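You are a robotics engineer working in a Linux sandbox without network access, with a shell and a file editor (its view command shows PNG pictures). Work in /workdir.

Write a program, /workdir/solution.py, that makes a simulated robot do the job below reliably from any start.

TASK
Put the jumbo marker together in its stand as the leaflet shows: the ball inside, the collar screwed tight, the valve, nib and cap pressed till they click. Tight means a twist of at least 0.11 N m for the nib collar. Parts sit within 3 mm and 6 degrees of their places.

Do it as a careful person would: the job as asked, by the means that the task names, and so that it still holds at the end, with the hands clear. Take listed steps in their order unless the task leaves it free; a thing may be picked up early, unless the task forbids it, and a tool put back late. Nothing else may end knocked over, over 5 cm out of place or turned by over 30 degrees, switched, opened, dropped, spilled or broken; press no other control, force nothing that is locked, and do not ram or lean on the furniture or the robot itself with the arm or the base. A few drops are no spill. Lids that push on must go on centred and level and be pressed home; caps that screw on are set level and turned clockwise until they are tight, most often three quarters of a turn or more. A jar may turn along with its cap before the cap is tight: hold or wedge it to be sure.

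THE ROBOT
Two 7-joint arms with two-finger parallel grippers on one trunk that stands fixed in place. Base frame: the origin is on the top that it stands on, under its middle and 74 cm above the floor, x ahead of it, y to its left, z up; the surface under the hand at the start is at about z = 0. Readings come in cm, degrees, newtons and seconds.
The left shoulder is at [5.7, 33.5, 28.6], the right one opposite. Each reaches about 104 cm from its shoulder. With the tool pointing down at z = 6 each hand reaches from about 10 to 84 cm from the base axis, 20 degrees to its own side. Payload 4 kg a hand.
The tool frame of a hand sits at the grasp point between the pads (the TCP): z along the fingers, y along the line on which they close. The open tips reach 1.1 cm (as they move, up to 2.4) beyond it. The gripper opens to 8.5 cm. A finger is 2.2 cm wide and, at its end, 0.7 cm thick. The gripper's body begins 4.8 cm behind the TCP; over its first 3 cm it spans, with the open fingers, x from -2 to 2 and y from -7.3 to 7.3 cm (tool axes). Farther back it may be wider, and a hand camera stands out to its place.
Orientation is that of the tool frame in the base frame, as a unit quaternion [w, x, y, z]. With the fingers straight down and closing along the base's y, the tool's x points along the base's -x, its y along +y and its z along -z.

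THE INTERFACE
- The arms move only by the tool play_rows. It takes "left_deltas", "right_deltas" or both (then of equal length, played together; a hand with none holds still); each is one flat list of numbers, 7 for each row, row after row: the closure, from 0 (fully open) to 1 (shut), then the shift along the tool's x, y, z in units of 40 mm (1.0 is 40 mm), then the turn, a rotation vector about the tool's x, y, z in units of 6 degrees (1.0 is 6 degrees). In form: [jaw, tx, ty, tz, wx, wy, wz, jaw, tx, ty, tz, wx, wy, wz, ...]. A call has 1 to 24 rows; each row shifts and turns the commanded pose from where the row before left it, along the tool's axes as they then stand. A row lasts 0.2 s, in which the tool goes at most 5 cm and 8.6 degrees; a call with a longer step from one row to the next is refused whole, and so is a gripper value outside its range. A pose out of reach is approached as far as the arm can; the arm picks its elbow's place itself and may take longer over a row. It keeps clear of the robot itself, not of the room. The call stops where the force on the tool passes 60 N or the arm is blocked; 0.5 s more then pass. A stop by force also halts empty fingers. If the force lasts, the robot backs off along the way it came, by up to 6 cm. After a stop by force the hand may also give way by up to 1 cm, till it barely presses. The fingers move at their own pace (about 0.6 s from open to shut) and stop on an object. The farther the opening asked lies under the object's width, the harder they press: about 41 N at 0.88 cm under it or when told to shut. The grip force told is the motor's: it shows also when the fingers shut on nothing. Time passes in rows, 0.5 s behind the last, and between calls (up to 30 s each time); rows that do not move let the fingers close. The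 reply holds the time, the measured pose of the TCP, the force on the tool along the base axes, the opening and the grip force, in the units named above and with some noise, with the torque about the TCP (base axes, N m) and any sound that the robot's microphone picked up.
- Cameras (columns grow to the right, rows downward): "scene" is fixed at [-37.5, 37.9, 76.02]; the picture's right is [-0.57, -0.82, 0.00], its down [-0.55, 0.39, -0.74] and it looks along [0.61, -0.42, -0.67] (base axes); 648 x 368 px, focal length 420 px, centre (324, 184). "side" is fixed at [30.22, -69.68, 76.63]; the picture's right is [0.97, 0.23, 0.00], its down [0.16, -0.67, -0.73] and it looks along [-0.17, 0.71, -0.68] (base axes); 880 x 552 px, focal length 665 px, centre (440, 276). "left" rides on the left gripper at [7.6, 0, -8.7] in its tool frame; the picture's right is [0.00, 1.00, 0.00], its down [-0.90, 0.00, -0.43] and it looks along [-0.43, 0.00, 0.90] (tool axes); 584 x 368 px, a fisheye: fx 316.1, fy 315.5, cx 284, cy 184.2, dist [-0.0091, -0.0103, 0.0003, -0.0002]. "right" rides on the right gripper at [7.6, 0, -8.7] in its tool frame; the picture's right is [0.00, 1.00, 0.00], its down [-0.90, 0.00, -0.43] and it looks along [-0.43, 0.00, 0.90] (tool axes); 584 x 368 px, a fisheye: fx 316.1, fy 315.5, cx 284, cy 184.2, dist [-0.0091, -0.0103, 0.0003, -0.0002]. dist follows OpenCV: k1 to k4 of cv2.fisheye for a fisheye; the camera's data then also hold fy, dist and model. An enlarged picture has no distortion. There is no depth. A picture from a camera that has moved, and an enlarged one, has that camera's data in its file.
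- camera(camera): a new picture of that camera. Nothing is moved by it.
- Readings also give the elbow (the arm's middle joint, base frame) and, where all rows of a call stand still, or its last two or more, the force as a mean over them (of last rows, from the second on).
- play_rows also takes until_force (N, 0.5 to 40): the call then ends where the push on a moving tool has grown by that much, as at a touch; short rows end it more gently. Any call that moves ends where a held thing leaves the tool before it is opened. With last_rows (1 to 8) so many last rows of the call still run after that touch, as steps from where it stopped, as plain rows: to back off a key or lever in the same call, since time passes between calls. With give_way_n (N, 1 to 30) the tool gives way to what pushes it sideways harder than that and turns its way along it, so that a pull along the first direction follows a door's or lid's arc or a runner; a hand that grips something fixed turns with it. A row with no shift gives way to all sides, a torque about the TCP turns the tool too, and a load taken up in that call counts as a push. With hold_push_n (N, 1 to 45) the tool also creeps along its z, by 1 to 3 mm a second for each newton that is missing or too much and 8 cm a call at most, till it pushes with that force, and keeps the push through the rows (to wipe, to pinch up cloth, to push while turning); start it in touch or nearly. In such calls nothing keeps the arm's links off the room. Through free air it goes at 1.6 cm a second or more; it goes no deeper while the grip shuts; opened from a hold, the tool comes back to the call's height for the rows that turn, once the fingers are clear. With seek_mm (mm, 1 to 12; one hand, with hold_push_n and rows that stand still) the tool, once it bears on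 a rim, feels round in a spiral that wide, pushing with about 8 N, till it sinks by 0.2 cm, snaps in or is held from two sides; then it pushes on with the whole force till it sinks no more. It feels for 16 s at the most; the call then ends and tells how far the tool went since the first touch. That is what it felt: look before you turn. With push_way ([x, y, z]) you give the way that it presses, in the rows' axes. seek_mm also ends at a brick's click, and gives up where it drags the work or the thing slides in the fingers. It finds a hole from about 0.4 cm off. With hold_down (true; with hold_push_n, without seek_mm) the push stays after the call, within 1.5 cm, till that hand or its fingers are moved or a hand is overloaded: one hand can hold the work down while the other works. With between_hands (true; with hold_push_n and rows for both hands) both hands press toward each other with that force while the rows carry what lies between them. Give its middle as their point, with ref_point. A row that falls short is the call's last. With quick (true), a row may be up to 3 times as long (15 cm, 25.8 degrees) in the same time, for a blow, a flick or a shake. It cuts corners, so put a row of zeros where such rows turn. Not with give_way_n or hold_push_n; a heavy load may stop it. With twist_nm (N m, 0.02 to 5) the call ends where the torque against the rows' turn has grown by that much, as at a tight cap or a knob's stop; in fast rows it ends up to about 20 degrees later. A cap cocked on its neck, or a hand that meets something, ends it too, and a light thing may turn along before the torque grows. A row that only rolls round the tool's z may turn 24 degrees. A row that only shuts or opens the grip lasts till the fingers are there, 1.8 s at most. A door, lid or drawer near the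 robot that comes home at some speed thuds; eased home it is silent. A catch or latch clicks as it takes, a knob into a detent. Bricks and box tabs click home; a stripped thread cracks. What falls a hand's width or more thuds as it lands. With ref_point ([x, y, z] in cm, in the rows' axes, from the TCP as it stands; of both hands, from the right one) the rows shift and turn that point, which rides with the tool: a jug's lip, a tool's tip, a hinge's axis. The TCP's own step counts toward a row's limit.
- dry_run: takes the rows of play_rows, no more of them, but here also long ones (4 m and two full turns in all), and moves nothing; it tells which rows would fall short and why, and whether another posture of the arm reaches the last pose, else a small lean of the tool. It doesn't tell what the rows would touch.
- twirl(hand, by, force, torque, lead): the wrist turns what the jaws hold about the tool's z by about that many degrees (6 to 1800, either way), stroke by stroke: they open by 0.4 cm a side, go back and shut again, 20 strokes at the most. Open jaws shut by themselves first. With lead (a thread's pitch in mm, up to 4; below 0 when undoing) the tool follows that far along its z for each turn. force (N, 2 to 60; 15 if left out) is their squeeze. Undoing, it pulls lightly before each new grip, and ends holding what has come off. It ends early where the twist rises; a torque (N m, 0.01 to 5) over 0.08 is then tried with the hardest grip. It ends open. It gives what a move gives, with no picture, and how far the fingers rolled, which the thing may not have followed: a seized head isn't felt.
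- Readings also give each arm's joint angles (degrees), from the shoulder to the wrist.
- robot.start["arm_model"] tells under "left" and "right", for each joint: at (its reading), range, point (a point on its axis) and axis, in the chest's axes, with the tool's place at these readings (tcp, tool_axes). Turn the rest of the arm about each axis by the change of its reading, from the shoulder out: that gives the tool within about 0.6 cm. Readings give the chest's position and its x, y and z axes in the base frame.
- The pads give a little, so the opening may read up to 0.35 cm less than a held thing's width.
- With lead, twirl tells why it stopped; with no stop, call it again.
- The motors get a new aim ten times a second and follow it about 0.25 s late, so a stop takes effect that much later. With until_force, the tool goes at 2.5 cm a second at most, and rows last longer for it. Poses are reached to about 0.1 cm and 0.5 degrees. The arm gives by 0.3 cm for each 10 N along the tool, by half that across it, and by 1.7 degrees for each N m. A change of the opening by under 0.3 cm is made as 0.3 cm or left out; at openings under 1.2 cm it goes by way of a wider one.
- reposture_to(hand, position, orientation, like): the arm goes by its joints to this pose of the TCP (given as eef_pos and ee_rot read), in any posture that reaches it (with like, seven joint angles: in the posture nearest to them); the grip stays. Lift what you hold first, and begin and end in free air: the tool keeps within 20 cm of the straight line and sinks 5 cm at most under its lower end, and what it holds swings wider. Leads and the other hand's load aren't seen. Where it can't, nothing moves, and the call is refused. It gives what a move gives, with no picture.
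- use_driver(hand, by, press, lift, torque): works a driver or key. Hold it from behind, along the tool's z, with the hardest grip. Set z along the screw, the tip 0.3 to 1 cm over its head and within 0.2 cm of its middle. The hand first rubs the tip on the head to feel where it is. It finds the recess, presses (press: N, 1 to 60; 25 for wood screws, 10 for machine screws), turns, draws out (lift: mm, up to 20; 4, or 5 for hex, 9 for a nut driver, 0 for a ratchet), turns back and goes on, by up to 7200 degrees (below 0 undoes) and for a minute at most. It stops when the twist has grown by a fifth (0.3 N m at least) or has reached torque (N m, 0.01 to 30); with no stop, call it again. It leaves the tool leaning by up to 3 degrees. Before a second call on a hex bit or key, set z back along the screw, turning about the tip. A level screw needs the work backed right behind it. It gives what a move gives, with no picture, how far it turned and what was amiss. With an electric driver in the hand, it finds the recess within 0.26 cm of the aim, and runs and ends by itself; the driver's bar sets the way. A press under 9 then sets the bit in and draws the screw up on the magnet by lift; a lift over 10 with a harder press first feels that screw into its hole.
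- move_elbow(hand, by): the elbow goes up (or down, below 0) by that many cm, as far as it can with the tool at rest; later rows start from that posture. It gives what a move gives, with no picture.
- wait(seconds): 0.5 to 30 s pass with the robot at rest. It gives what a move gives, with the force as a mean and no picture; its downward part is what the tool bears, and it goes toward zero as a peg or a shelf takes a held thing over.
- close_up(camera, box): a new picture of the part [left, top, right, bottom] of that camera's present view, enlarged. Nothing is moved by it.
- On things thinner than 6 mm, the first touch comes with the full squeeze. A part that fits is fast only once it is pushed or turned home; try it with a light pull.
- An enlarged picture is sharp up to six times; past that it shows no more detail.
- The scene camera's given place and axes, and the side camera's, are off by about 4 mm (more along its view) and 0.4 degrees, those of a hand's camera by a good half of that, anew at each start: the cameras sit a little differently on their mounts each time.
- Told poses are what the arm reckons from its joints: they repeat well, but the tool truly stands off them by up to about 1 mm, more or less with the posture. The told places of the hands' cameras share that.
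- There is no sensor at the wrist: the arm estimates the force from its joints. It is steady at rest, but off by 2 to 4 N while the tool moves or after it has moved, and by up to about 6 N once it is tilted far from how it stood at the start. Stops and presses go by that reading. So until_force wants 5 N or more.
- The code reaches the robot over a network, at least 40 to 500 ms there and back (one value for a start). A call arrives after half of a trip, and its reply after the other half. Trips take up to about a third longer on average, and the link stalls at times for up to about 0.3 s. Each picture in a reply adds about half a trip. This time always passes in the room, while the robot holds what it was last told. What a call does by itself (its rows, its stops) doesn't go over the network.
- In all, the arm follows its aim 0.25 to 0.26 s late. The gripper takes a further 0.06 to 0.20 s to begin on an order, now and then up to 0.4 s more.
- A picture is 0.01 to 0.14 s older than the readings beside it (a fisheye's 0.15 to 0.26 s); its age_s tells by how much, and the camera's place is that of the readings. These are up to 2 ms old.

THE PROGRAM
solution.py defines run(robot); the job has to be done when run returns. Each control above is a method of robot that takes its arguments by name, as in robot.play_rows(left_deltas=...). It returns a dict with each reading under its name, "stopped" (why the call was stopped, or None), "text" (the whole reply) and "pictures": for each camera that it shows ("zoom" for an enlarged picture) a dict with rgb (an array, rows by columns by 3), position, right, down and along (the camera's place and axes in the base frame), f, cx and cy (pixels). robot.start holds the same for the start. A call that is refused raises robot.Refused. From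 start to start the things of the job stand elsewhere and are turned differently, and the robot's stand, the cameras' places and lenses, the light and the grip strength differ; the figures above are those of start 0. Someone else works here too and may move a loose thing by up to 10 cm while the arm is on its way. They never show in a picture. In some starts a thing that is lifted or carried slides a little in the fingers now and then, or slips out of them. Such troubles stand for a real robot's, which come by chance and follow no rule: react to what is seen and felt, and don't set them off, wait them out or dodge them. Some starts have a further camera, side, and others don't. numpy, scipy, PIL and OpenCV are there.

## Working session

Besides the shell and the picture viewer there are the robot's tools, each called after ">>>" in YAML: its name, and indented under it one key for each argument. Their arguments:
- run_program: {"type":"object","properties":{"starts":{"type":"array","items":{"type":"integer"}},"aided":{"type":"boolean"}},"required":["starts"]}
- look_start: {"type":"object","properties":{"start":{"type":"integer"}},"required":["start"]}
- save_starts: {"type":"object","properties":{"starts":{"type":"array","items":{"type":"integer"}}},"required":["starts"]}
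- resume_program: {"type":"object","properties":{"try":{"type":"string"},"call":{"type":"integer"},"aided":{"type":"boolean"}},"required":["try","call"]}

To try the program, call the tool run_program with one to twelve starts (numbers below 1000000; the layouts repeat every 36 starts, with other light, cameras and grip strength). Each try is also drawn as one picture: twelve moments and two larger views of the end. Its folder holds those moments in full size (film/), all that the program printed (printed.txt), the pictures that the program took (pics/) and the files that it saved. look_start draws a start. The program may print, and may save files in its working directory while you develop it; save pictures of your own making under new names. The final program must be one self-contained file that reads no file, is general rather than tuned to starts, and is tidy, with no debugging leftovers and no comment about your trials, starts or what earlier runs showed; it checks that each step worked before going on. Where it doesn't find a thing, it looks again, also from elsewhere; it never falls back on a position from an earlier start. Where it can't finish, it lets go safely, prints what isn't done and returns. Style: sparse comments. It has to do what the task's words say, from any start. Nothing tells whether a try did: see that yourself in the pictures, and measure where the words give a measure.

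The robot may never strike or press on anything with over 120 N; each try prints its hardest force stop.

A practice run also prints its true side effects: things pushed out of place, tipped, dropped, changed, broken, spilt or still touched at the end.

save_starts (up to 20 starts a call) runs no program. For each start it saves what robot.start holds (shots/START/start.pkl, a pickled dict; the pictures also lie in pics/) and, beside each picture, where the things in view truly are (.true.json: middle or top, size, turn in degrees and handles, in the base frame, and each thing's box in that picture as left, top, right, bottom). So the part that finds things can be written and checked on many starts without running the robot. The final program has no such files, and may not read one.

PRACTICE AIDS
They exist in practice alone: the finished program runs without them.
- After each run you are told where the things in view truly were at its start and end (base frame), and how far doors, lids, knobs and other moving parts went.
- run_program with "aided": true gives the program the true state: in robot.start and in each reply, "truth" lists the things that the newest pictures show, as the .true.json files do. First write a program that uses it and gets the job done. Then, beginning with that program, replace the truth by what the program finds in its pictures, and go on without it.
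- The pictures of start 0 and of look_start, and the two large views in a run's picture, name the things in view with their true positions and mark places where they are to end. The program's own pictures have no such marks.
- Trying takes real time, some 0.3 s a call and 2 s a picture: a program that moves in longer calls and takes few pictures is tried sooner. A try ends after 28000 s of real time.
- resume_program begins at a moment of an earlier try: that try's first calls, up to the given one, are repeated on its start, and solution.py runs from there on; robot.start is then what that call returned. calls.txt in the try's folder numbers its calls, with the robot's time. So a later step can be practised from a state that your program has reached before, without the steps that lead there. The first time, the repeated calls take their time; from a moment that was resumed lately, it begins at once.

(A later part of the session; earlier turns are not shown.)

```bash
cd /workdir && cat src/vis.py
```

```text
# ---------------------------------------------------------------- pictures

class View:
    """A picture with its camera; hidden marks what fingers cover."""

    def __init__(self, picture, offset=np.zeros(3)):
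        self.rgb = picture["rgb"]
        self.axes = np.column_stack([picture["right"], picture["down"], picture["along"]])
        self.axes = Rotation.from_matrix(self.axes).as_matrix()
        self.at = picture["position"] + self.axes @ offset
        self.focal = np.array([picture["f"], picture.get("fy", picture["f"])])
        self.centre = np.array([picture["cx"], picture["cy"]]) - 0.5
        self.bend = picture["dist"] if picture.get("model") == "fisheye" else None
        self.size = np.array(self.rgb.shape[1::-1])
        self.hidden = np.zeros(self.rgb.shape[:2], np.uint8)
        self.keys = {}

    def project(self, points):
        p = (np.asarray(points, float) - self.at) @ self.axes
        if self.bend is None:
            return p[..., :2] / np.maximum(p[..., 2:], 0.5) * self.focal + self.centre
        r = np.linalg.norm(p[..., :2], axis=-1, keepdims=True) + 1e-9
        t = np.arctan2(r, p[..., 2:])
        t = t * (1 + sum(k * np.minimum(t, 1.4) ** (2 * i + 2) for i, k in enumerate(self.bend)))
        return p[..., :2] / r * t * self.focal + self.centre

    def scale(self, point):
        """Pixels to a cm at this point."""
        across = frame(point - self.at)[:, :2].T * 0.1
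        return math.sqrt(abs(np.linalg.det(self.project(point + across) - self.project(point)))) * 10

    def shows(self, point, radius):
        return bool(np.isfinite(self.sample("white", self.project(point + radius * np.vstack([np.eye(3), -np.eye(3)])))).all())

    def hide(self, pieces, grow=0.0):
        for piece in pieces:
            piece = piece[(piece - self.at) @ self.axes[:, 2] > 1]
            if len(piece) > 2:
                hull = cv2.convexHull(np.int32(np.clip(self.project(piece), -9000, 9000)))
                cv2.fillConvexPoly(self.hidden, hull, 1)
                if grow:
                    cv2.polylines(self.hidden, [hull], True, 1, int(2 * grow * self.scale(piece.mean(0))) + 1)

    def key(self, name):
        """An image that is high where the colour is of this kind; a clear edge is a step of about 1."""
        if name not in self.keys:
            r, g, b = cv2.split(cv2.GaussianBlur(np.float32(self.rgb), (0, 0), 0.8))
            total = r + g + b + 30
            self.keys[name] = {"orange": lambda: (2 * r - g - b) / total * 4.5,
                               "blue": lambda: (b - r) / total * 6,
                               "dark": lambda: -np.log(np.maximum(r, g) + 15) * 2.8,
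                               "white": lambda: np.log(np.minimum(g, b) + 15) * 4.5,
                               "wood": lambda: (r - b) / total * 6}[name]()
        return self.keys[name]

    def sample(self, name, pixels):
        """The key at these pixels, nan where it cannot be seen."""
        grid = np.float32(pixels.reshape(len(pixels), -1, 2))
        value = cv2.remap(self.key(name), grid, None, cv2.INTER_LINEAR, borderMode=cv2.BORDER_REPLICATE)
        value[cv2.remap(self.hidden, grid, None, cv2.INTER_NEAREST, borderValue=1) > 0] = np.nan
        return value.reshape(pixels.shape[:-1])


class Shape:
    """A thing made of convex pieces, round about its z.

    Keys are those that may fall at its outline, profiles list heights and radii, rest is its slope as it lies.
    """

    def __init__(self, keys, *profiles, rest=0.0):
        self.keys, self.profiles, self.rest = keys, profiles, rest
        t = np.linspace(0, 2 * np.pi, 40, endpoint=False)
        self.pieces = [np.vstack([np.stack([r * np.cos(t), r * np.sin(t), h + 0 * t], 1) for h, r in profile])
                       for profile in profiles]
        self.length, self.radius = np.vstack(profiles).max(0)

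    def placed(self, foot, axis):
        return [foot + piece @ frame(axis).T for piece in self.pieces]

    def above(self, height):
        return Shape(self.keys, *[[(max(h, height), r) for h, r in profile]
                                    for profile in self.profiles if profile[-1][0] > height])

    def posed(self, middle, axis, score=0.0):
        return Pose(middle - unit(axis) * self.length / 2, axis, score)

    def middle(self, pose):
        return pose.at(self.length / 2)


def sphere(keys, radius):
    return Shape(keys, [(radius * (1 - math.cos(t)), radius * math.sin(t)) for t in np.linspace(0, np.pi, 15)])


PALE = "white", "blue"
VALVE = Shape(("orange",), [(0, 0.585), (0.2, 0.772), (2.2, 0.772)], [(2.2, 1.015), (2.4, 1.015)],
              [(2.4, 0.597), (3.34, 0.597), (3.4, 0.54)], rest=6.6)
COLLAR = Shape(("dark",), [(0, 1.335), (0.045, 1.38), (1.64, 1.38), (1.7, 1.315)],
               [(1.7, 1.082), (3.63, 1.082), (4.0, 0.957)], rest=-8.6)
NIB = Shape(PALE, [(0, 0.495), (0.105, 0.595), (3.05, 0.595), (3.35, 0.52), (3.57, 0.33), (3.65, 0.05)])
CAP = Shape(("blue",), [(0, 1.37), (0.035, 1.402), (4.7, 1.402), (4.92, 1.24)])
BARREL = Shape(PALE, [(0, 1.31), (5.12, 1.31), (5.27, 1.265)], [(5.27, 1.05), (6.31, 1.05), (6.5, 0.985)])
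STAND = Shape(("dark",), [(0, 4.0), (0.8, 4.0)])
# The ball is a mirror: dark between the pads or in the barrel; in the open, a pale patch shows within its rim.
BALL, GLINT = sphere(("dark",), 0.6), sphere(PALE, 0.48)
BOARD_TOP, BLOCK_TOP, MOUTH = 1.2, 2.4, 13.0
LEVELS = 0.0, BOARD_TOP, BLOCK_TOP
BLUENESS = {"orange": (-9, -1.3), "dark": (-0.75, 0.75), "white": (-0.75, 0.75), "blue": (0.9, 9)}


def outline(view, pieces, spacing):
    """Points on the outline of convex pieces, and the outward normals there in the picture."""
    pixels = [view.project(piece) for piece in pieces]
    hulls = [cv2.convexHull(np.float32(u), returnPoints=False)[:, 0] for u in pixels]
    found = []
    for i, (piece, u, hull) in enumerate(zip(pieces, pixels, hulls)):
        after = np.roll(hull, -1)
        edge = u[after] - u[hull]
        length = np.linalg.norm(edge, axis=1) + 1e-9
        run = np.cumsum(length)
        at = np.arange(spacing / 2, run[-1], spacing)
        k = np.searchsorted(run, at)
        t = (1 - (run[k] - at) / length[k])[:, None]
        points = piece[hull[k]] * (1 - t) + piece[after[k]] * t
        normals = edge[k, ::-1] * [1, -1] / length[k, None]
        beyond, keep = view.project(points) + normals * 1.5, np.ones(len(k), bool)
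        for j, (v, other) in enumerate(zip(pixels, hulls)):
            if j != i:
                side = (v[np.roll(other, -1)] - v[other])[:, ::-1] * [1, -1]
                keep &= (beyond @ side.T > (v[other] * side).sum(1)).any(1)
        found.append((points[keep], normals[keep]))
    return np.vstack([f[0] for f in found]), np.vstack([f[1] for f in found])


def edges(view, keys, pixels, normals, reach):
    """How far along each normal a key falls most steeply, and by how much."""
    steps = np.arange(-int(reach) - 4, int(reach) + 5)
    line = pixels[:, None] + steps[:, None] * normals[:, None]
    profile = np.mean([[view.sample(key, line + k * normals[:, None, ::-1] * [1, -1]) for key in keys] for k in (-1.2, 0, 1.2)], 0)
    fall = np.nan_to_num(profile[..., :-4] + profile[..., 1:-3] - profile[..., 3:-1] - profile[..., 4:]).max(0) * 0.6
    steps = steps[2:-2]
    peak = (fall[:, 1:-1] >= fall[:, :-2]) & (fall[:, 1:-1] >= fall[:, 2:])
    liking = np.sqrt(np.maximum(fall[:, 1:-1], 0)) * peak * np.exp(-0.5 * (steps[1:-1] / reach) ** 2)
    k, rows = liking.argmax(1) + 1, np.arange(len(pixels))
    before, top, after = fall[rows, k - 1], fall[rows, k], fall[rows, k + 1]
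    shift = steps[k] + np.clip(0.5 * (before - after) / (before - 2 * top + after - 1e-9), -1, 1)
    seen = np.isfinite(profile[0, :, len(steps) // 2:len(steps) // 2 + 5]).all(1)
    return shift, np.clip(top, 0, 1) * (liking.max(1) > 0) * seen, seen


class Pose:
    """Where a round thing is: the middle of its lower end, and the way to its upper end."""

    def __init__(self, foot, axis, score=0.0):
        self.foot, self.axis, self.score = np.asarray(foot, float), unit(axis), score

    def at(self, height):
        return self.foot + self.axis * height

    def moved(self, p, r):
        return Pose(p + r @ self.foot, r @ self.axis, self.score)

    def seen_from(self, p, r):
        return Pose(r.T @ (self.foot - p), r.T @ self.axis, self.score)


def lattice(first, second, reach, step=0.1):
    grid = np.arange(-reach, reach + step / 2, step)
    return (grid[:, None, None] * first + grid[:, None] * second).reshape(-1, 3)


def contrast(view, keys, pixels, side):
    """How clearly a key falls across these pixels, from -0.5 to 1; nan where they cannot be seen."""
    return np.clip(np.max([view.sample(key, pixels - side) - view.sample(key, pixels + side) for key in keys], 0), -0.5, 1)


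def slid(views, shape, pose, shifts):
    """The pose with the shift that puts its outline best on the pictures."""
    middle, score = shape.middle(pose), 0
    for view in views:
        scale = view.scale(middle)
        points, normals = outline(view, shape.placed(pose.foot, pose.axis), 0.2 * scale)
        pixels = view.project(points) + (view.project(middle + shifts) - view.project(middle))[:, None]
        step = contrast(view, shape.keys, pixels, normals * max(0.13 * scale, 1.5))
        score += np.nansum(step, 1) / (np.isfinite(step).sum(1) + 0.15 * len(points))
    return Pose(pose.foot + shifts[score.argmax()], pose.axis, score.max() / len(views))


def across(view, point, reach, step):
    return lattice(*frame(point - view.at)[:, :2].T, reach, step)


def best_of(poses):
    return max(poses, key=lambda pose: pose.score)


def fit(views, shape, pose, stiffness, reach=0.4):
    """Refines a pose on the outlines. stiffness(pose) gives rows on (shift, turn) and what they should come to."""
    # Cameras are a little off, so the thing may slip in each picture, at a price.
    size, slips, price = 6 + 3 * len(views), [], [np.eye(6) * 1e-3]
    for view in views:
        ray = shape.middle(pose) - view.at
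        slips.append(slid([view], shape, pose, across(view, pose.foot, reach, 0.08)).foot - pose.foot)
        price.append(frame(ray) / np.square([0.002, 0.002, 0.02]) @ frame(ray).T / (ray @ ray))
    slips, price = np.array(slips), block_diag(*price)
    for reach in (0.3, 0.25, 0.2, 0.15, 0.12, 0.08, 0.05, 0.05):
        middle, hits = shape.middle(pose), []
        held, wanted = stiffness(pose)
        normal, target = price.copy(), -price[:, 6:] @ slips.ravel()
        normal[:6, :6] += held.T @ held
        target[:6] += held.T @ wanted
        for i, (view, slip) in enumerate(zip(views, slips)):
            scale = view.scale(middle)
            points, normals = outline(view, shape.placed(pose.foot + slip, pose.axis), max(2.0, 0.05 * scale))
            pixels = view.project(points)
            span = max(2.5, reach * scale)
            shift, weight, seen = edges(view, shape.keys, pixels, normals, span)
            grad = np.stack([((view.project(points + 0.01 * e) - pixels) * normals).sum(1) for e in np.eye(3)], 1) * 100 / scale
            rows = np.zeros((len(points), size))
            rows[:, :3], rows[:, 3:6], rows[:, 6 + 3 * i:9 + 3 * i] = grad, np.cross(points - middle - slip, grad), grad
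            weight = weight / (1 + (shift / (0.4 * span)) ** 2) ** 2 / max(0.06, 3 / scale) ** 2
            normal += rows.T @ (rows * weight[:, None])
            target += rows.T @ (shift / scale * weight)
            hits.append(((abs(shift) < max(1.0, 0.025 * scale)) & (weight > 0)).sum() / (seen.sum() + 5))
        step = np.linalg.solve(normal, target)
        turn = Rotation.from_rotvec(step[3:6]).as_matrix()
        pose = Pose(middle + step[:3] + turn @ (pose.foot - middle), turn @ pose.axis, (min(hits) + np.mean(hits)) / 2)
        slips += step[6:].reshape(-1, 3)
    return pose


def tied(shape, anchor, ways, give, lean):
    """Springs that hold a pose near an anchor: give (cm) along the columns of ways, lean (degrees) about them."""
    def stiffness(pose):
        rows = np.kron(np.eye(2), ways.T) / np.concatenate([give, np.radians(lean)])[:, None]
        miss = shape.middle(anchor) - shape.middle(pose)
        return rows, rows @ np.concatenate([miss, np.cross(pose.axis, anchor.axis)])
    return stiffness


def directions(step):
    return [heading(a, e) for e in np.arange(-90, 91, step)
            for a in np.linspace(0, 360, max(1, round(360 / step * math.cos(math.radians(e)))), endpoint=False)]


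def crossing(rays, guess, doubt):
    """The point nearest to rays (eye, point); a guess, doubted by so many cm along x, y and z, steadies it."""
    normal = np.diag(0.01 / np.square(doubt))
    target = normal @ guess
    for eye, point in rays:
        across = np.eye(3) - np.outer(unit(point - eye), unit(point - eye))
        normal, target = normal + across, target + across @ point
    return np.linalg.solve(normal, target)


def way_round(views, shape, pose):
    """How much better, up to 1, the pictures show the ends where the pose has them than the other way round."""
    steps = [], []
    for view in views:
        own = fit([view], shape, pose, tied(shape, pose, frame(pose.foot - view.at), [9, 9, 0.3], [1, 1, 9]))
        scale, rivals = view.scale(own.foot), (own, shape.posed(shape.middle(own), -own.axis))
        lines = [outline(view, shape.placed(rival.foot, rival.axis), 1.0) for rival in rivals]
        pixels = [view.project(points) for points, _ in lines]
        apart = np.linalg.norm(pixels[0][:, None] - pixels[1], axis=-1)
        for k in (0, 1):
            differs = apart.min(1 - k) > 0.055 * scale
            if differs.any():
                steps[k].extend(contrast(view, shape.keys, pixels[k][differs], lines[k][1][differs] * max(0.04 * scale, 1.5)))
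    mine, rival = (np.nansum(step) / (np.isfinite(step).sum() + 10) for step in steps)
    return mine - rival


def refined(views, shape, pose, hinge=None):
    """A fit that turns freely only about a hinge, if there is one; a single view allows only turns on the table."""
    hinge = UP if len(views) == 1 else hinge
    lean = 30 if hinge is None else 0.5
    return fit(views, shape, pose, tied(shape, pose, frame(UP if hinge is None else hinge), [1, 1, 0.5], [lean, lean, 30]))


def likeliest(views, shape, guesses, reach, hinge=None):
    """The best pose within reach of some guesses, whose scores count toward them."""
    rough = []
    for guess in guesses:
        near = shape.middle(guess)
        seen = [slid([view], shape, guess, across(view, near, reach, 0.2)) for view in views]
        middle = crossing([(view.at, shape.middle(pose)) for view, pose in zip(views, seen)], near, (5, 5, 0.5))
        rough.append(shape.posed(middle, guess.axis, np.mean([pose.score for pose in seen]) + guess.score))
    rough.sort(key=lambda pose: -pose.score)
    return refined(views, shape, best_of(refined(views, shape, pose, hinge) for pose in rough[:4]), hinge)


def locate(views, shape, near, reach):
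    """The pose of a thing that lies any way round near a point, most likely flat; its lowest point is set on the ground."""
    guesses = [shape.posed(near, heading(a, shape.rest), 0.04) for a in range(0, 360, 10)]
    pose = likeliest(views, shape, guesses + [shape.posed(near, axis) for axis in directions(20)], reach)
    if way_round(views, shape, pose) < 0:
        pose = refined(views, shape, shape.posed(shape.middle(pose), -pose.axis))
    over = np.vstack(shape.placed(pose.foot, pose.axis))[:, 2].min() - np.array(LEVELS)
    over = over[abs(over).argmin()]
    return Pose(pose.foot - UP * over, pose.axis, pose.score) if abs(over) < 0.35 else pose


def spots(view, shape, grid):
    """Points of a level grid, 0.25 cm apart, where a patch of the shape's colour and size stands out; the clearest first."""
    def disc(width):
        return cv2.getStructuringElement(cv2.MORPH_ELLIPSE, (int(width * 4) | 1,) * 2)

    pixels = view.project(grid)
    key, blueness = view.sample(shape.keys[0], pixels), view.sample("blue", pixels)
    key = np.float32(np.where(np.isfinite(key), key, np.nanmedian(key)))
    core = cv2.GaussianBlur(cv2.erode(cv2.GaussianBlur(key, (0, 0), 1), disc(0.8 * shape.radius)), (0, 0), 2 * shape.radius)
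    rise = core - cv2.GaussianBlur(cv2.morphologyEx(key, cv2.MORPH_OPEN, disc(2 * shape.radius + 2)), (0, 0), 2)
    low, high = BLUENESS[shape.keys[0]]
    rise = np.where((blueness > low) & (blueness < high), rise, 0)
    peak = (rise == cv2.dilate(rise, disc(4))) & (rise > 0.3)
    return grid[peak][np.argsort(-rise[peak])]


def block_of(xs, ys, zs):
    return np.stack(np.meshgrid(xs, ys, zs, indexing="ij"), -1).reshape(-1, 3).astype(float)


def finger_pieces(gap):
    """The gripper as convex pieces in the tool frame."""
    g, tip = gap / 2, tip_reach(gap)
    pieces = [block_of((-2, 2), (-4.2, 4.2), (-4.8, -10)), block_of((-3.8, 3.8), (-3.8, 3.8), (-10, -30))]
    for k in (-1, 1):
        pieces += [block_of((-1.1, 1.1), (k * g, k * (g + 0.72)), (tip, tip - 3.75)),
                   block_of((-0.75, 0.75), (k * (g + 0.7), k * (g + 1.38)), (tip - 0.6, tip - 4.2)),
                   np.vstack([block_of((-1.5, 1.5), (k * g, k * (g + 1.5)), (tip - 3.75,)),
                              block_of((-1.5, 1.5), (k * (g + 3.1),), (tip - 4.5,)),
                              block_of((-2, 2), (k * 0.5, k * 7.2), (-7, -9.5))])]
    return pieces


def mount_error(view, p, r, gap):
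    """How far a hand's camera sits off its told place, in its own axes, by the light strips on the open fingers."""
    g, tip = gap / 2, tip_reach(gap)
    marks = [((1.1, k * (g + y), tip - z), (0, k * out, 0)) for k in (-1, 1)
             for y, out, first in ((0.18, -1, 0.5), (0.72, 1, 1.2)) for z in np.linspace(first, 3.5, 14)]
    marks += [((1.1, k * (g + y), tip - 3.75), (0, 0, -1)) for k in (-1, 1) for y in np.linspace(0.28, 0.62, 8)]
    points, outward = p + np.array([m[0] for m in marks]) @ r.T, np.array([m[1] for m in marks]) @ r.T
    pixels = view.project(points)
    normals = unit(view.project(points + 0.01 * np.cross(outward, r[:, 0])) - pixels)[:, ::-1] * [1, -1]
    normals *= np.sign(((view.project(points + 0.01 * outward) - pixels) * normals).sum(1))[:, None]
    grid = np.arange(-0.77, 0.78, 0.07)
    shifts = block_of(grid, grid, grid)
    tried = view.project(points + shifts[:, None])
    step = view.sample("white", tried - 2 * normals) - view.sample("white", tried + 2 * normals)
    score = np.nan_to_num(np.clip(step, -1, 1.5)).mean(1)
    shift = shifts[score.argmax()]
    for _ in range(5):
        pixels = view.project(points + shift)
        miss, weight, _ = edges(view, ("white",), pixels, normals, 2.5)
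        rows = np.stack([((view.project(points + shift + 0.01 * e) - pixels) * normals).sum(1) for e in np.eye(3)], 1) * 100
        weight = weight / (1 + miss ** 2)
        shift = shift + np.linalg.solve(rows.T @ (rows * weight[:, None]) + np.eye(3), rows.T @ (miss * weight))
    return -shift @ view.axes if score.max() > 1.0 else np.zeros(3)


def rim_marks(corners, sign):
    """Points along a chain of corners, each with the level way from it to the side where wood is."""
    marks = []
    for a, b in zip(np.array(corners[:-1], float), np.array(corners[1:], float)):
        count = int(np.linalg.norm(b - a) / 1.5) + 1
        marks += [(a + (b - a) * (k + 0.5) / count, sign * unit(np.cross(b - a, UP))) for k in range(count)]
    return np.array(marks)


def placement(views, marks, guess, spans, step):
    """The x, y and yaw near a guess at which marks lie best on the edges of wood, and how well."""
    best, spans = np.array(guess, float), np.array(spans, float)
    while True:
        steps = np.array([step, step, step * 2.5])
        tried = best + block_of(*(np.arange(-n, n + 1) for n in np.ceil(spans / steps))) * steps
        rotations, score, seen = turns(UP, np.radians(tried[:, 2])), 0, 0.15 * len(marks)
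        points = marks[:, 0] @ rotations.transpose(0, 2, 1) + (tried * [1, 1, 0])[:, None]
        side = marks[:, 1] @ rotations.transpose(0, 2, 1) * max(0.75 * step, 0.3)
        for view in views:
            rise = view.sample("wood", view.project(points + side)) - view.sample("wood", view.project(points - side))
            score, seen = score + np.nan_to_num(np.clip(rise, -0.3, 0.8)).sum(1) / 0.8, seen + np.isfinite(rise).sum(1)
        score = score / np.maximum(seen, 0.6 * len(marks))
        best, spans, step = tried[score.argmax()], steps * 1.5, step * 0.4
        if step < 0.06:
            return best, score.max()
```

```bash
cd /workdir && cat src/cell.py src/plan.py
```

```text
# ---------------------------------------------------------------- the robot in its room

SLABS = ((np.array([4.0, 0, 0]), (12.0, 24.0), BOARD_TOP), (np.array([2.0, 15.0, 0]), (7.5, 2.2), BLOCK_TOP))
SLAB_MARKS = np.vstack([rim_marks([middle + (i * half[0], j * half[1], top)
                                   for i, j in ((-1, -1), (1, -1), (1, 1), (-1, 1), (-1, -1))], sign)
                        for (middle, half, top), sign in zip(SLABS, (1, -1))])
LEAFLET_LEAN, LEAFLET_HALF = 36.07, (21.0, 16.4)
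LEAFLET_MARKS = rim_marks([(7.1, 21, 9.7), (0, 21, 0), (0, -21, 0), (7.1, -21, 9.7)], 1)


class Room:
    """The furniture round the board. Its frame has the stand's usual place at the origin and x toward the window."""

    def __init__(self, views, earlier=None):
        self.board, self.score = placement(views, SLAB_MARKS, earlier.board, (2, 2, 4), 0.7) if earlier else (None, 0)
        if self.score < 0.45:
            self.board, self.score = placement(views, SLAB_MARKS, (25, 0, 5), (22, 32, 80), 2.2)
        self.origin, self.axes = flat(self.board), spin(UP, self.board[2])
        self.leaflet, self.leaflet_score = placement(
            views, LEAFLET_MARKS, [*self.place([23, 0, 0])[:2], self.board[2]], (15, 15, 14), 1.2)
        if earlier and self.leaflet_score < min(0.5, earlier.leaflet_score + 0.1):
            self.leaflet, self.leaflet_score = earlier.leaflet, earlier.leaflet_score

    def place(self, local):
        return self.origin + np.asarray(local, float) @ self.axes.T

    def local(self, point):
        return (point - self.origin) @ self.axes

    def ground(self, points):
        at = self.local(points)
        height = np.zeros(at.shape[:-1])
        for middle, half, top in SLABS:
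            height = np.where((abs(at - middle)[..., :2] < half).all(-1), top, height)
        return height

    def grid(self):
        xs, ys = np.arange(-32, 30, 0.25), np.arange(-52, 52, 0.25)
        return self.place(block_of(xs, ys, [1.6])).reshape(len(xs), len(ys), 3)

    def surfaces(self):
        found = Obstacles()
        found.box([0, 0, -10], np.eye(3), [300, 300, 10])
        for middle, half, top in SLABS:
            found.box(self.place(middle), self.axes, [half[0] + 0.12, half[1] + 0.12, top])
        return found

    def furniture(self, margin=0.6):
        found = Obstacles()
        found.box(self.place([63, 0, 0]), self.axes, [20, 300, 300])
        found.box(self.place([35, -104, 0]), self.axes, [19, 50, 31], 1.5)
        found.box(self.place([35, -104, 0]), self.axes, [12, 48, 44], 1.5)
        found.box(self.place([0, 135, 0]), self.axes, [100, 50, 50])
        seen = self.leaflet_score > 0.25
        foot, yaw = (flat(self.leaflet), self.leaflet[2]) if seen else (self.place([18, 0, 0]), self.board[2])
        axes = spin(UP, yaw) @ spin([0, 1, 0], LEAFLET_LEAN)
        found.box(foot + axes @ [3, 0, LEAFLET_HALF[1]], axes, [3, LEAFLET_HALF[0] + 12 * (not seen), LEAFLET_HALF[1]], margin)
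        return found


def mast():
    found = Obstacles()
    found.capsule([-1.4, 0, 10], [-15.7, 0, 72], 3.2)
    found.capsule([-14, 0, 84], [-11, 0, 84], 10)
    found.capsule([0, 0, 0], [0, 0, 4], 5.4)
    found.box([-1.5, 0, 8.8], np.eye(3), [9, 3, 1.5], 0.7)
    return found


class Cell:
    """The robot's calls, with what is known of its state."""

    def __init__(self, robot):
        self.robot, self.reading, self.heard = robot, robot.start, ""
        chest = np.array(robot.start["chest position"])
        self.arms = {h: Arm(robot.start["arm_model"][h], chest) for h in HANDS}
        self.aim = {h: self.pose(h) for h in HANDS}
        self.closure = {h: 0.0 for h in HANDS}
        self.lens = {h: robot.start["pictures"][h] for h in HANDS}
        self.offset = {h: mount_error(View(self.lens[h]), *self.pose(h), self.gap(h)) for h in HANDS}
        self.rng = np.random.default_rng(0)

    def pose(self, hand):
        w, x, y, z = self.reading[hand + "_ee_rot"]
        return np.array(self.reading[hand + "_eef_pos"]), Rotation.from_quat([x, y, z, w]).as_matrix()

    def joints(self, hand):
        return np.radians(self.reading[hand + "_joint angles"])

    def gap(self, hand):
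        return self.reading[hand + "_finger_gap"]

    def force(self, hand):
        return np.array(self.reading[hand + "_contact_force"])

    def call(self, name, **arguments):
        self.reading = getattr(self.robot, name)(**arguments)
        self.heard += "".join(line for line in self.reading["text"].splitlines() if line.startswith("heard"))
        return self.reading["stopped"]

    def play(self, hand, rows, **options):
        for i in range(0, len(rows), 24):
            self.closure[hand] = rows[i][0]
            stopped = self.call("play_rows", **{hand + "_deltas": [float(v) for v in np.ravel(rows[i:i + 24])]}, **options)
            if stopped:
                return stopped

    def shift(self, hand, p, r=None, step=2.0, still=0, **options):
        """Moves the tool straight to a pose; tells why it was stopped, if it was."""
        p0, r0 = self.aim[hand]
        r = r0 if r is None else r
        turn = Rotation.from_matrix(r0.T @ r).as_rotvec()
        n = max(1, math.ceil(np.linalg.norm(p - p0) / step), math.ceil(math.degrees(np.linalg.norm(turn)) / 5))
        rows = [[self.closure[hand], *((p - p0) @ r0 @ Rotation.from_rotvec(turn * i / n).as_matrix() / n / 4),
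                 *(np.degrees(turn) / n / 6)] for i in range(n)]
        stopped = self.play(hand, rows + [[self.closure[hand]] + [0] * 6] * still, **options)
        self.aim[hand] = self.pose(hand) if stopped else (np.array(p, float), r)
        return stopped

    def grip(self, hand, gap):
        closure = float(np.clip(1 - gap / FULL_GAP, 0, 1))
        if closure != self.closure[hand]:
            self.play(hand, [[closure] + [0] * 6])
        return self.gap(hand)

    def hop(self, hand, goal, halvings=2):
        """Goes to a posture close by, in halves if that is refused; tells whether the arm then stands as asked."""
        p, r, points, _ = (v[0] for v in self.arms[hand].forward(goal[None]))
        x, y, z, w = Rotation.from_matrix(r).as_quat().tolist()
        try:
            stopped = self.call("reposture_to", hand=hand, position=p.tolist(), orientation=[w, x, y, z],
                                like=np.degrees(goal).tolist())
        except self.robot.Refused:
            return halvings > 0 and all(self.hop(hand, q, halvings - 1) for q in ((self.joints(hand) + goal) / 2, goal))
        self.aim[hand] = self.pose(hand) if stopped else (p, r)
        if stopped:
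            raise Trouble(f"the {hand} arm was stopped on its way")
        now = self.joints(hand)
        return np.linalg.norm(self.arms[hand].forward(now[None])[2][0, 3] - points[3]) < 3 and abs(now - goal)[4:].max() < 0.3

    def follow(self, hand, postures):
        """Passes through postures in short hops; if the arm does not take one of these, gives it back."""
        for goal in postures:
            hops = math.ceil(math.degrees(abs((goal - self.joints(hand)) * [1, 1, 1, 1, 0.8, 0.8, 0.4]).max()) / 40)
            for left in range(hops, 0, -1):
                q = self.joints(hand) + (goal - self.joints(hand)) / left
                if not self.hop(hand, q):
                    return q

    def body(self, hand, q=None):
        """An arm as an obstacle to the other."""
        arm, found = self.arms[hand], Obstacles()
        p, r, points, _ = (v[0] for v in arm.forward((self.joints(hand) if q is None else q)[None]))
        found.capsule(points[1], points[3], 6.8)
        found.capsule(points[3], points[5], 6.3)
        found.capsule(points[5], p - r[:, 2] * 13, 5.0)
        found.box(p + r @ [0, 0, -7.5], r, [2, 7, 4], 1.0)
        found.box(p + r @ [0, 0, -0.5], r, [1.1, 1.4 + self.gap(hand) / 2, 3], 1.0)
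        found.box(p + r @ [2, 0, -12.3], r, [7.6, 4.0, 4], 1.0)
        return found

    def gripper(self, hand):
        (p, r), found = self.pose(hand), Obstacles()
        for *centre, radius in hand_spheres(self.gap(hand)):
            found.capsule(p + r @ centre, p + r @ centre, radius)
        return found

    def columns(self):
        return Obstacles(*[arm.column() for arm in self.arms.values()])

    def fingers(self, hand):
        p, r = self.pose(hand)
        return [p + piece @ r.T for piece in finger_pieces(self.gap(hand))]

    def view(self, hand, picture):
        view = View(picture, self.offset[hand])
        for h in HANDS:
            view.hide(self.fingers(h), 0.06 if h == hand else 0.25)
        return view

    def look(self, hand):
        return self.view(hand, self.robot.camera(camera=hand)["pictures"][hand])

    def close_up(self, hand, point, radius):
        p, r = self.pose(hand)
        along = r @ unit(LENS_WAY)
        whole = View({**self.lens[hand], "position": p + r @ LENS, "right": r[:, 1], "along": along,
                      "down": np.cross(along, r[:, 1])}, self.offset[hand])
        half = radius * whole.scale(point)
        middle = np.clip(whole.project(point), 12, whole.size - 12)
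        box = [*np.maximum(middle - half, 0), *np.minimum(middle + half, whole.size)]
        return self.view(hand, self.robot.close_up(camera=hand, box=[int(v) for v in box])["pictures"]["zoom"])


# ---------------------------------------------------------------- grips and viewpoints

class Part:
    """A part and its measures.

    On the part, from its lower end: the piece that the pads take, the lowest they may come, how much sinks out of sight.
    Over the table, of that end: where it is caught by the marker, where it comes to rest, and its seat.
    """

    def __init__(self, name, shape, width, piece=None, lowest=0.0, sunk=0.0, caught=0.0, placed=0.0, seat=0.0):
        self.name, self.shape, self.width, self.piece, self.lowest = name, shape, width, piece, lowest
        self.aloft = Shape(shape.keys + ("dark",), *shape.profiles) if shape.keys == PALE else shape
        self.showing, self.caught, self.placed, self.seat = shape.above(sunk), caught, placed, seat

    def spheres(self, pose):
        found = []
        for profile in self.shape.profiles:
            (low, _), (high, _), radius = profile[0], profile[-1], max(r for _, r in profile)
            inset = min(0.6 * radius, (high - low) / 2)
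            found += [(*pose.at(h), radius) for h in np.linspace(low + inset, high - inset, int((high - low) / radius) + 1)]
        return np.array(found)

    def obstacle(self, pose):
        found = Obstacles()
        for profile in self.shape.profiles:
            found.cylinder(pose.at(profile[0][0]), pose.at(profile[-1][0]), max(r for _, r in profile))
        return found


BALL_PART = Part("ball", BALL, 1.2, placed=2.2)
BARREL_PART = Part("barrel", BARREL, 2.62, seat=6.5)
VALVE_PART = Part("valve", VALVE, 1.19, (2.4, 3.35), lowest=2.55, sunk=2.2, caught=12.0, placed=10.93, seat=10.8)
COLLAR_PART = Part("collar", COLLAR, 2.16, (1.7, 3.65), lowest=1.9, caught=12.88, placed=12.7, seat=11.8)
NIB_PART = Part("nib", NIB, 1.19, (0.1, 3.0), lowest=1.7, sunk=1.55, caught=15.0, placed=14.38, seat=14.25)
CAP_PART = Part("cap", CAP, 2.8, (0.0, 4.7), lowest=1.6, caught=14.8, placed=13.66, seat=13.5)
PARTS = BALL_PART, VALVE_PART, COLLAR_PART, NIB_PART, CAP_PART


def reaches(pose, pitches):
    """Ways to come at a round thing from above, rolled about it and pitched toward its lower end."""
    down = frame(pose.axis, -UP + [1e-3, 0, 0])[:, 0]
    for roll in range(-180, 180, 20) if abs(pose.axis[2]) > 0.6 else (0, -6, 6, -12, 12, -20, 20, -30, 30, -40, 40):
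        inward = spin(pose.axis, roll) @ down
        for pitch in pitches:
            c, s = math.cos(math.radians(pitch)), math.sin(math.radians(pitch))
            z, x = c * inward - s * pose.axis, c * pose.axis + s * inward
            if z[2] < -0.45:
                yield z, x, c, s, abs(roll) * 0.04 * (1 - abs(pose.axis[2])) + 2.5 * (1 + z[2])


def covered(along, c, s, depth):
    """How fully, up to 1, the pads cover points of the axis; depth is how far the tips go beyond the point 0."""
    return np.clip((np.minimum(1.1 - abs(along * c), depth + along * s) - 0.1) / 0.4, 0, 1)


def both_sides(tip, z, x, cost, width):
    """A grip with the camera on either side; its note is the width held."""
    return [Goal(tip - z * tip_reach(width), frame(z, k * x), cost + 0.3 * (k < 0), note=width) for k in (1, -1)]


def grips(part, pose):
    """Grips by which a part can be set on the marker."""
    found, along = [], np.arange(*part.piece, 0.05)
    for z, x, c, s, cost in reaches(pose, (0, -10, 10, -20, 20, 30, 40, 50, 60, 75, 90)):
        for depth, higher in product((0.0, 0.15, 0.3, 0.45, 0.6, 0.8, 1.0, 1.25, 1.6), (0.0, 0.5, 1.0)):
            h = part.lowest + higher + 1.1 * c + max(depth * s, 0) + max(-s, 0) * 0.8
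            hold = covered(along - h, c, s, depth).sum() * 0.05
            if hold > 0.35:
                found += both_sides(pose.at(h) + z * depth, z, x, cost + 1.2 / hold + 0.3 * (higher - min(depth, 1)), part.width)
    return found


def rough_grips(part, pose):
    """Grips anywhere on a part's sides or on its ends, good enough to lay it elsewhere."""
    found, length, points = [], part.shape.length, np.vstack(part.shape.placed(pose.foot, pose.axis))
    along = np.arange(0, length, 0.05)
    radii = np.max([np.interp(along, *np.transpose(profile), 0, 0) for profile in part.shape.profiles], 0)
    for z, x, c, s, cost in reaches(pose, (0, -20, 20, -35, 35, -50, 50)):
        for depth, h in product((0.05, 0.2, 0.35, 0.5, 0.8), np.arange(-0.6, length + 0.7, 0.3)):
            cover = covered(along - h, c, s, depth)
            radius = radii[covered(along - h, c, s, depth + 0.5) > 0].max(initial=0.1)
            hold = cover[radii > radius - 0.03].sum() * 0.05
            if hold > 0.17:
                found += both_sides(pose.at(h) + z * depth, z, x, cost + 0.8 / hold + 0.3 * abs(h - length / 2), round(2 * radius, 1))
        for yaw in () if s else (0, -10, 10, -20, 20, -30, 30):
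            closing = spin(z, yaw) @ x
            aside, width = np.cross(z, closing), round(np.ptp(points @ closing), 1)
            for depth, off in product((0.2, 0.35, 0.5, 0.8), np.arange(-0.75, 0.8, 0.25)):
                found += both_sides(pose.at(length / 2) + z * depth + aside * off, z, aside,
                                    cost + 0.5 / depth + 2 * abs(off) + 0.08 * abs(yaw), width)
    return found


def ball_grips(pose):
    return [Goal(BALL.middle(pose) + UP * (tip_reach(1.2) - 0.33), frame(-UP, heading(a)), note=1.2) for a in range(0, 360, 15)]


def upright(held, azimuth, foot):
    """The tool pose, coming from that azimuth, at which a held part stands on foot."""
    across = [0, 0, 1] if abs(held.axis[2]) < 0.9 else [1, 0, 0]
    r = spin(UP, azimuth) @ frame(UP, [-1, 0, 0]) @ frame(held.axis, across).T
    return foot - r @ held.foot, r


def viewpoint(target, way, distance, back, lift=12.0):
    """The tool pose whose camera looks along way at a target, seen lift degrees off the middle, away from the fingers."""
    r = frame(way, back) @ frame(spin([0, 1, 0], lift) @ unit(LENS_WAY), [1, 0, 0]).T
    return target - unit(way) * distance - r @ LENS, r


def sweep(p, gap):
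    """The room that a hand takes which points down and turns about its axis."""
    found, spheres = Obstacles(), hand_spheres(gap)
    for z in np.arange(2.5, -26, -1.5):
        reach = np.square(spheres[:, 3]) - np.square(np.maximum(abs(spheres[:, 2] - z + 0.75) - 0.75, 0))
        radius = (np.hypot(*spheres[:, :2].T) + np.sqrt(abs(reach)))[reach > 0].max()
        found.cylinder(p - UP * z, p - UP * (z - 1.5), radius)
    return found
```

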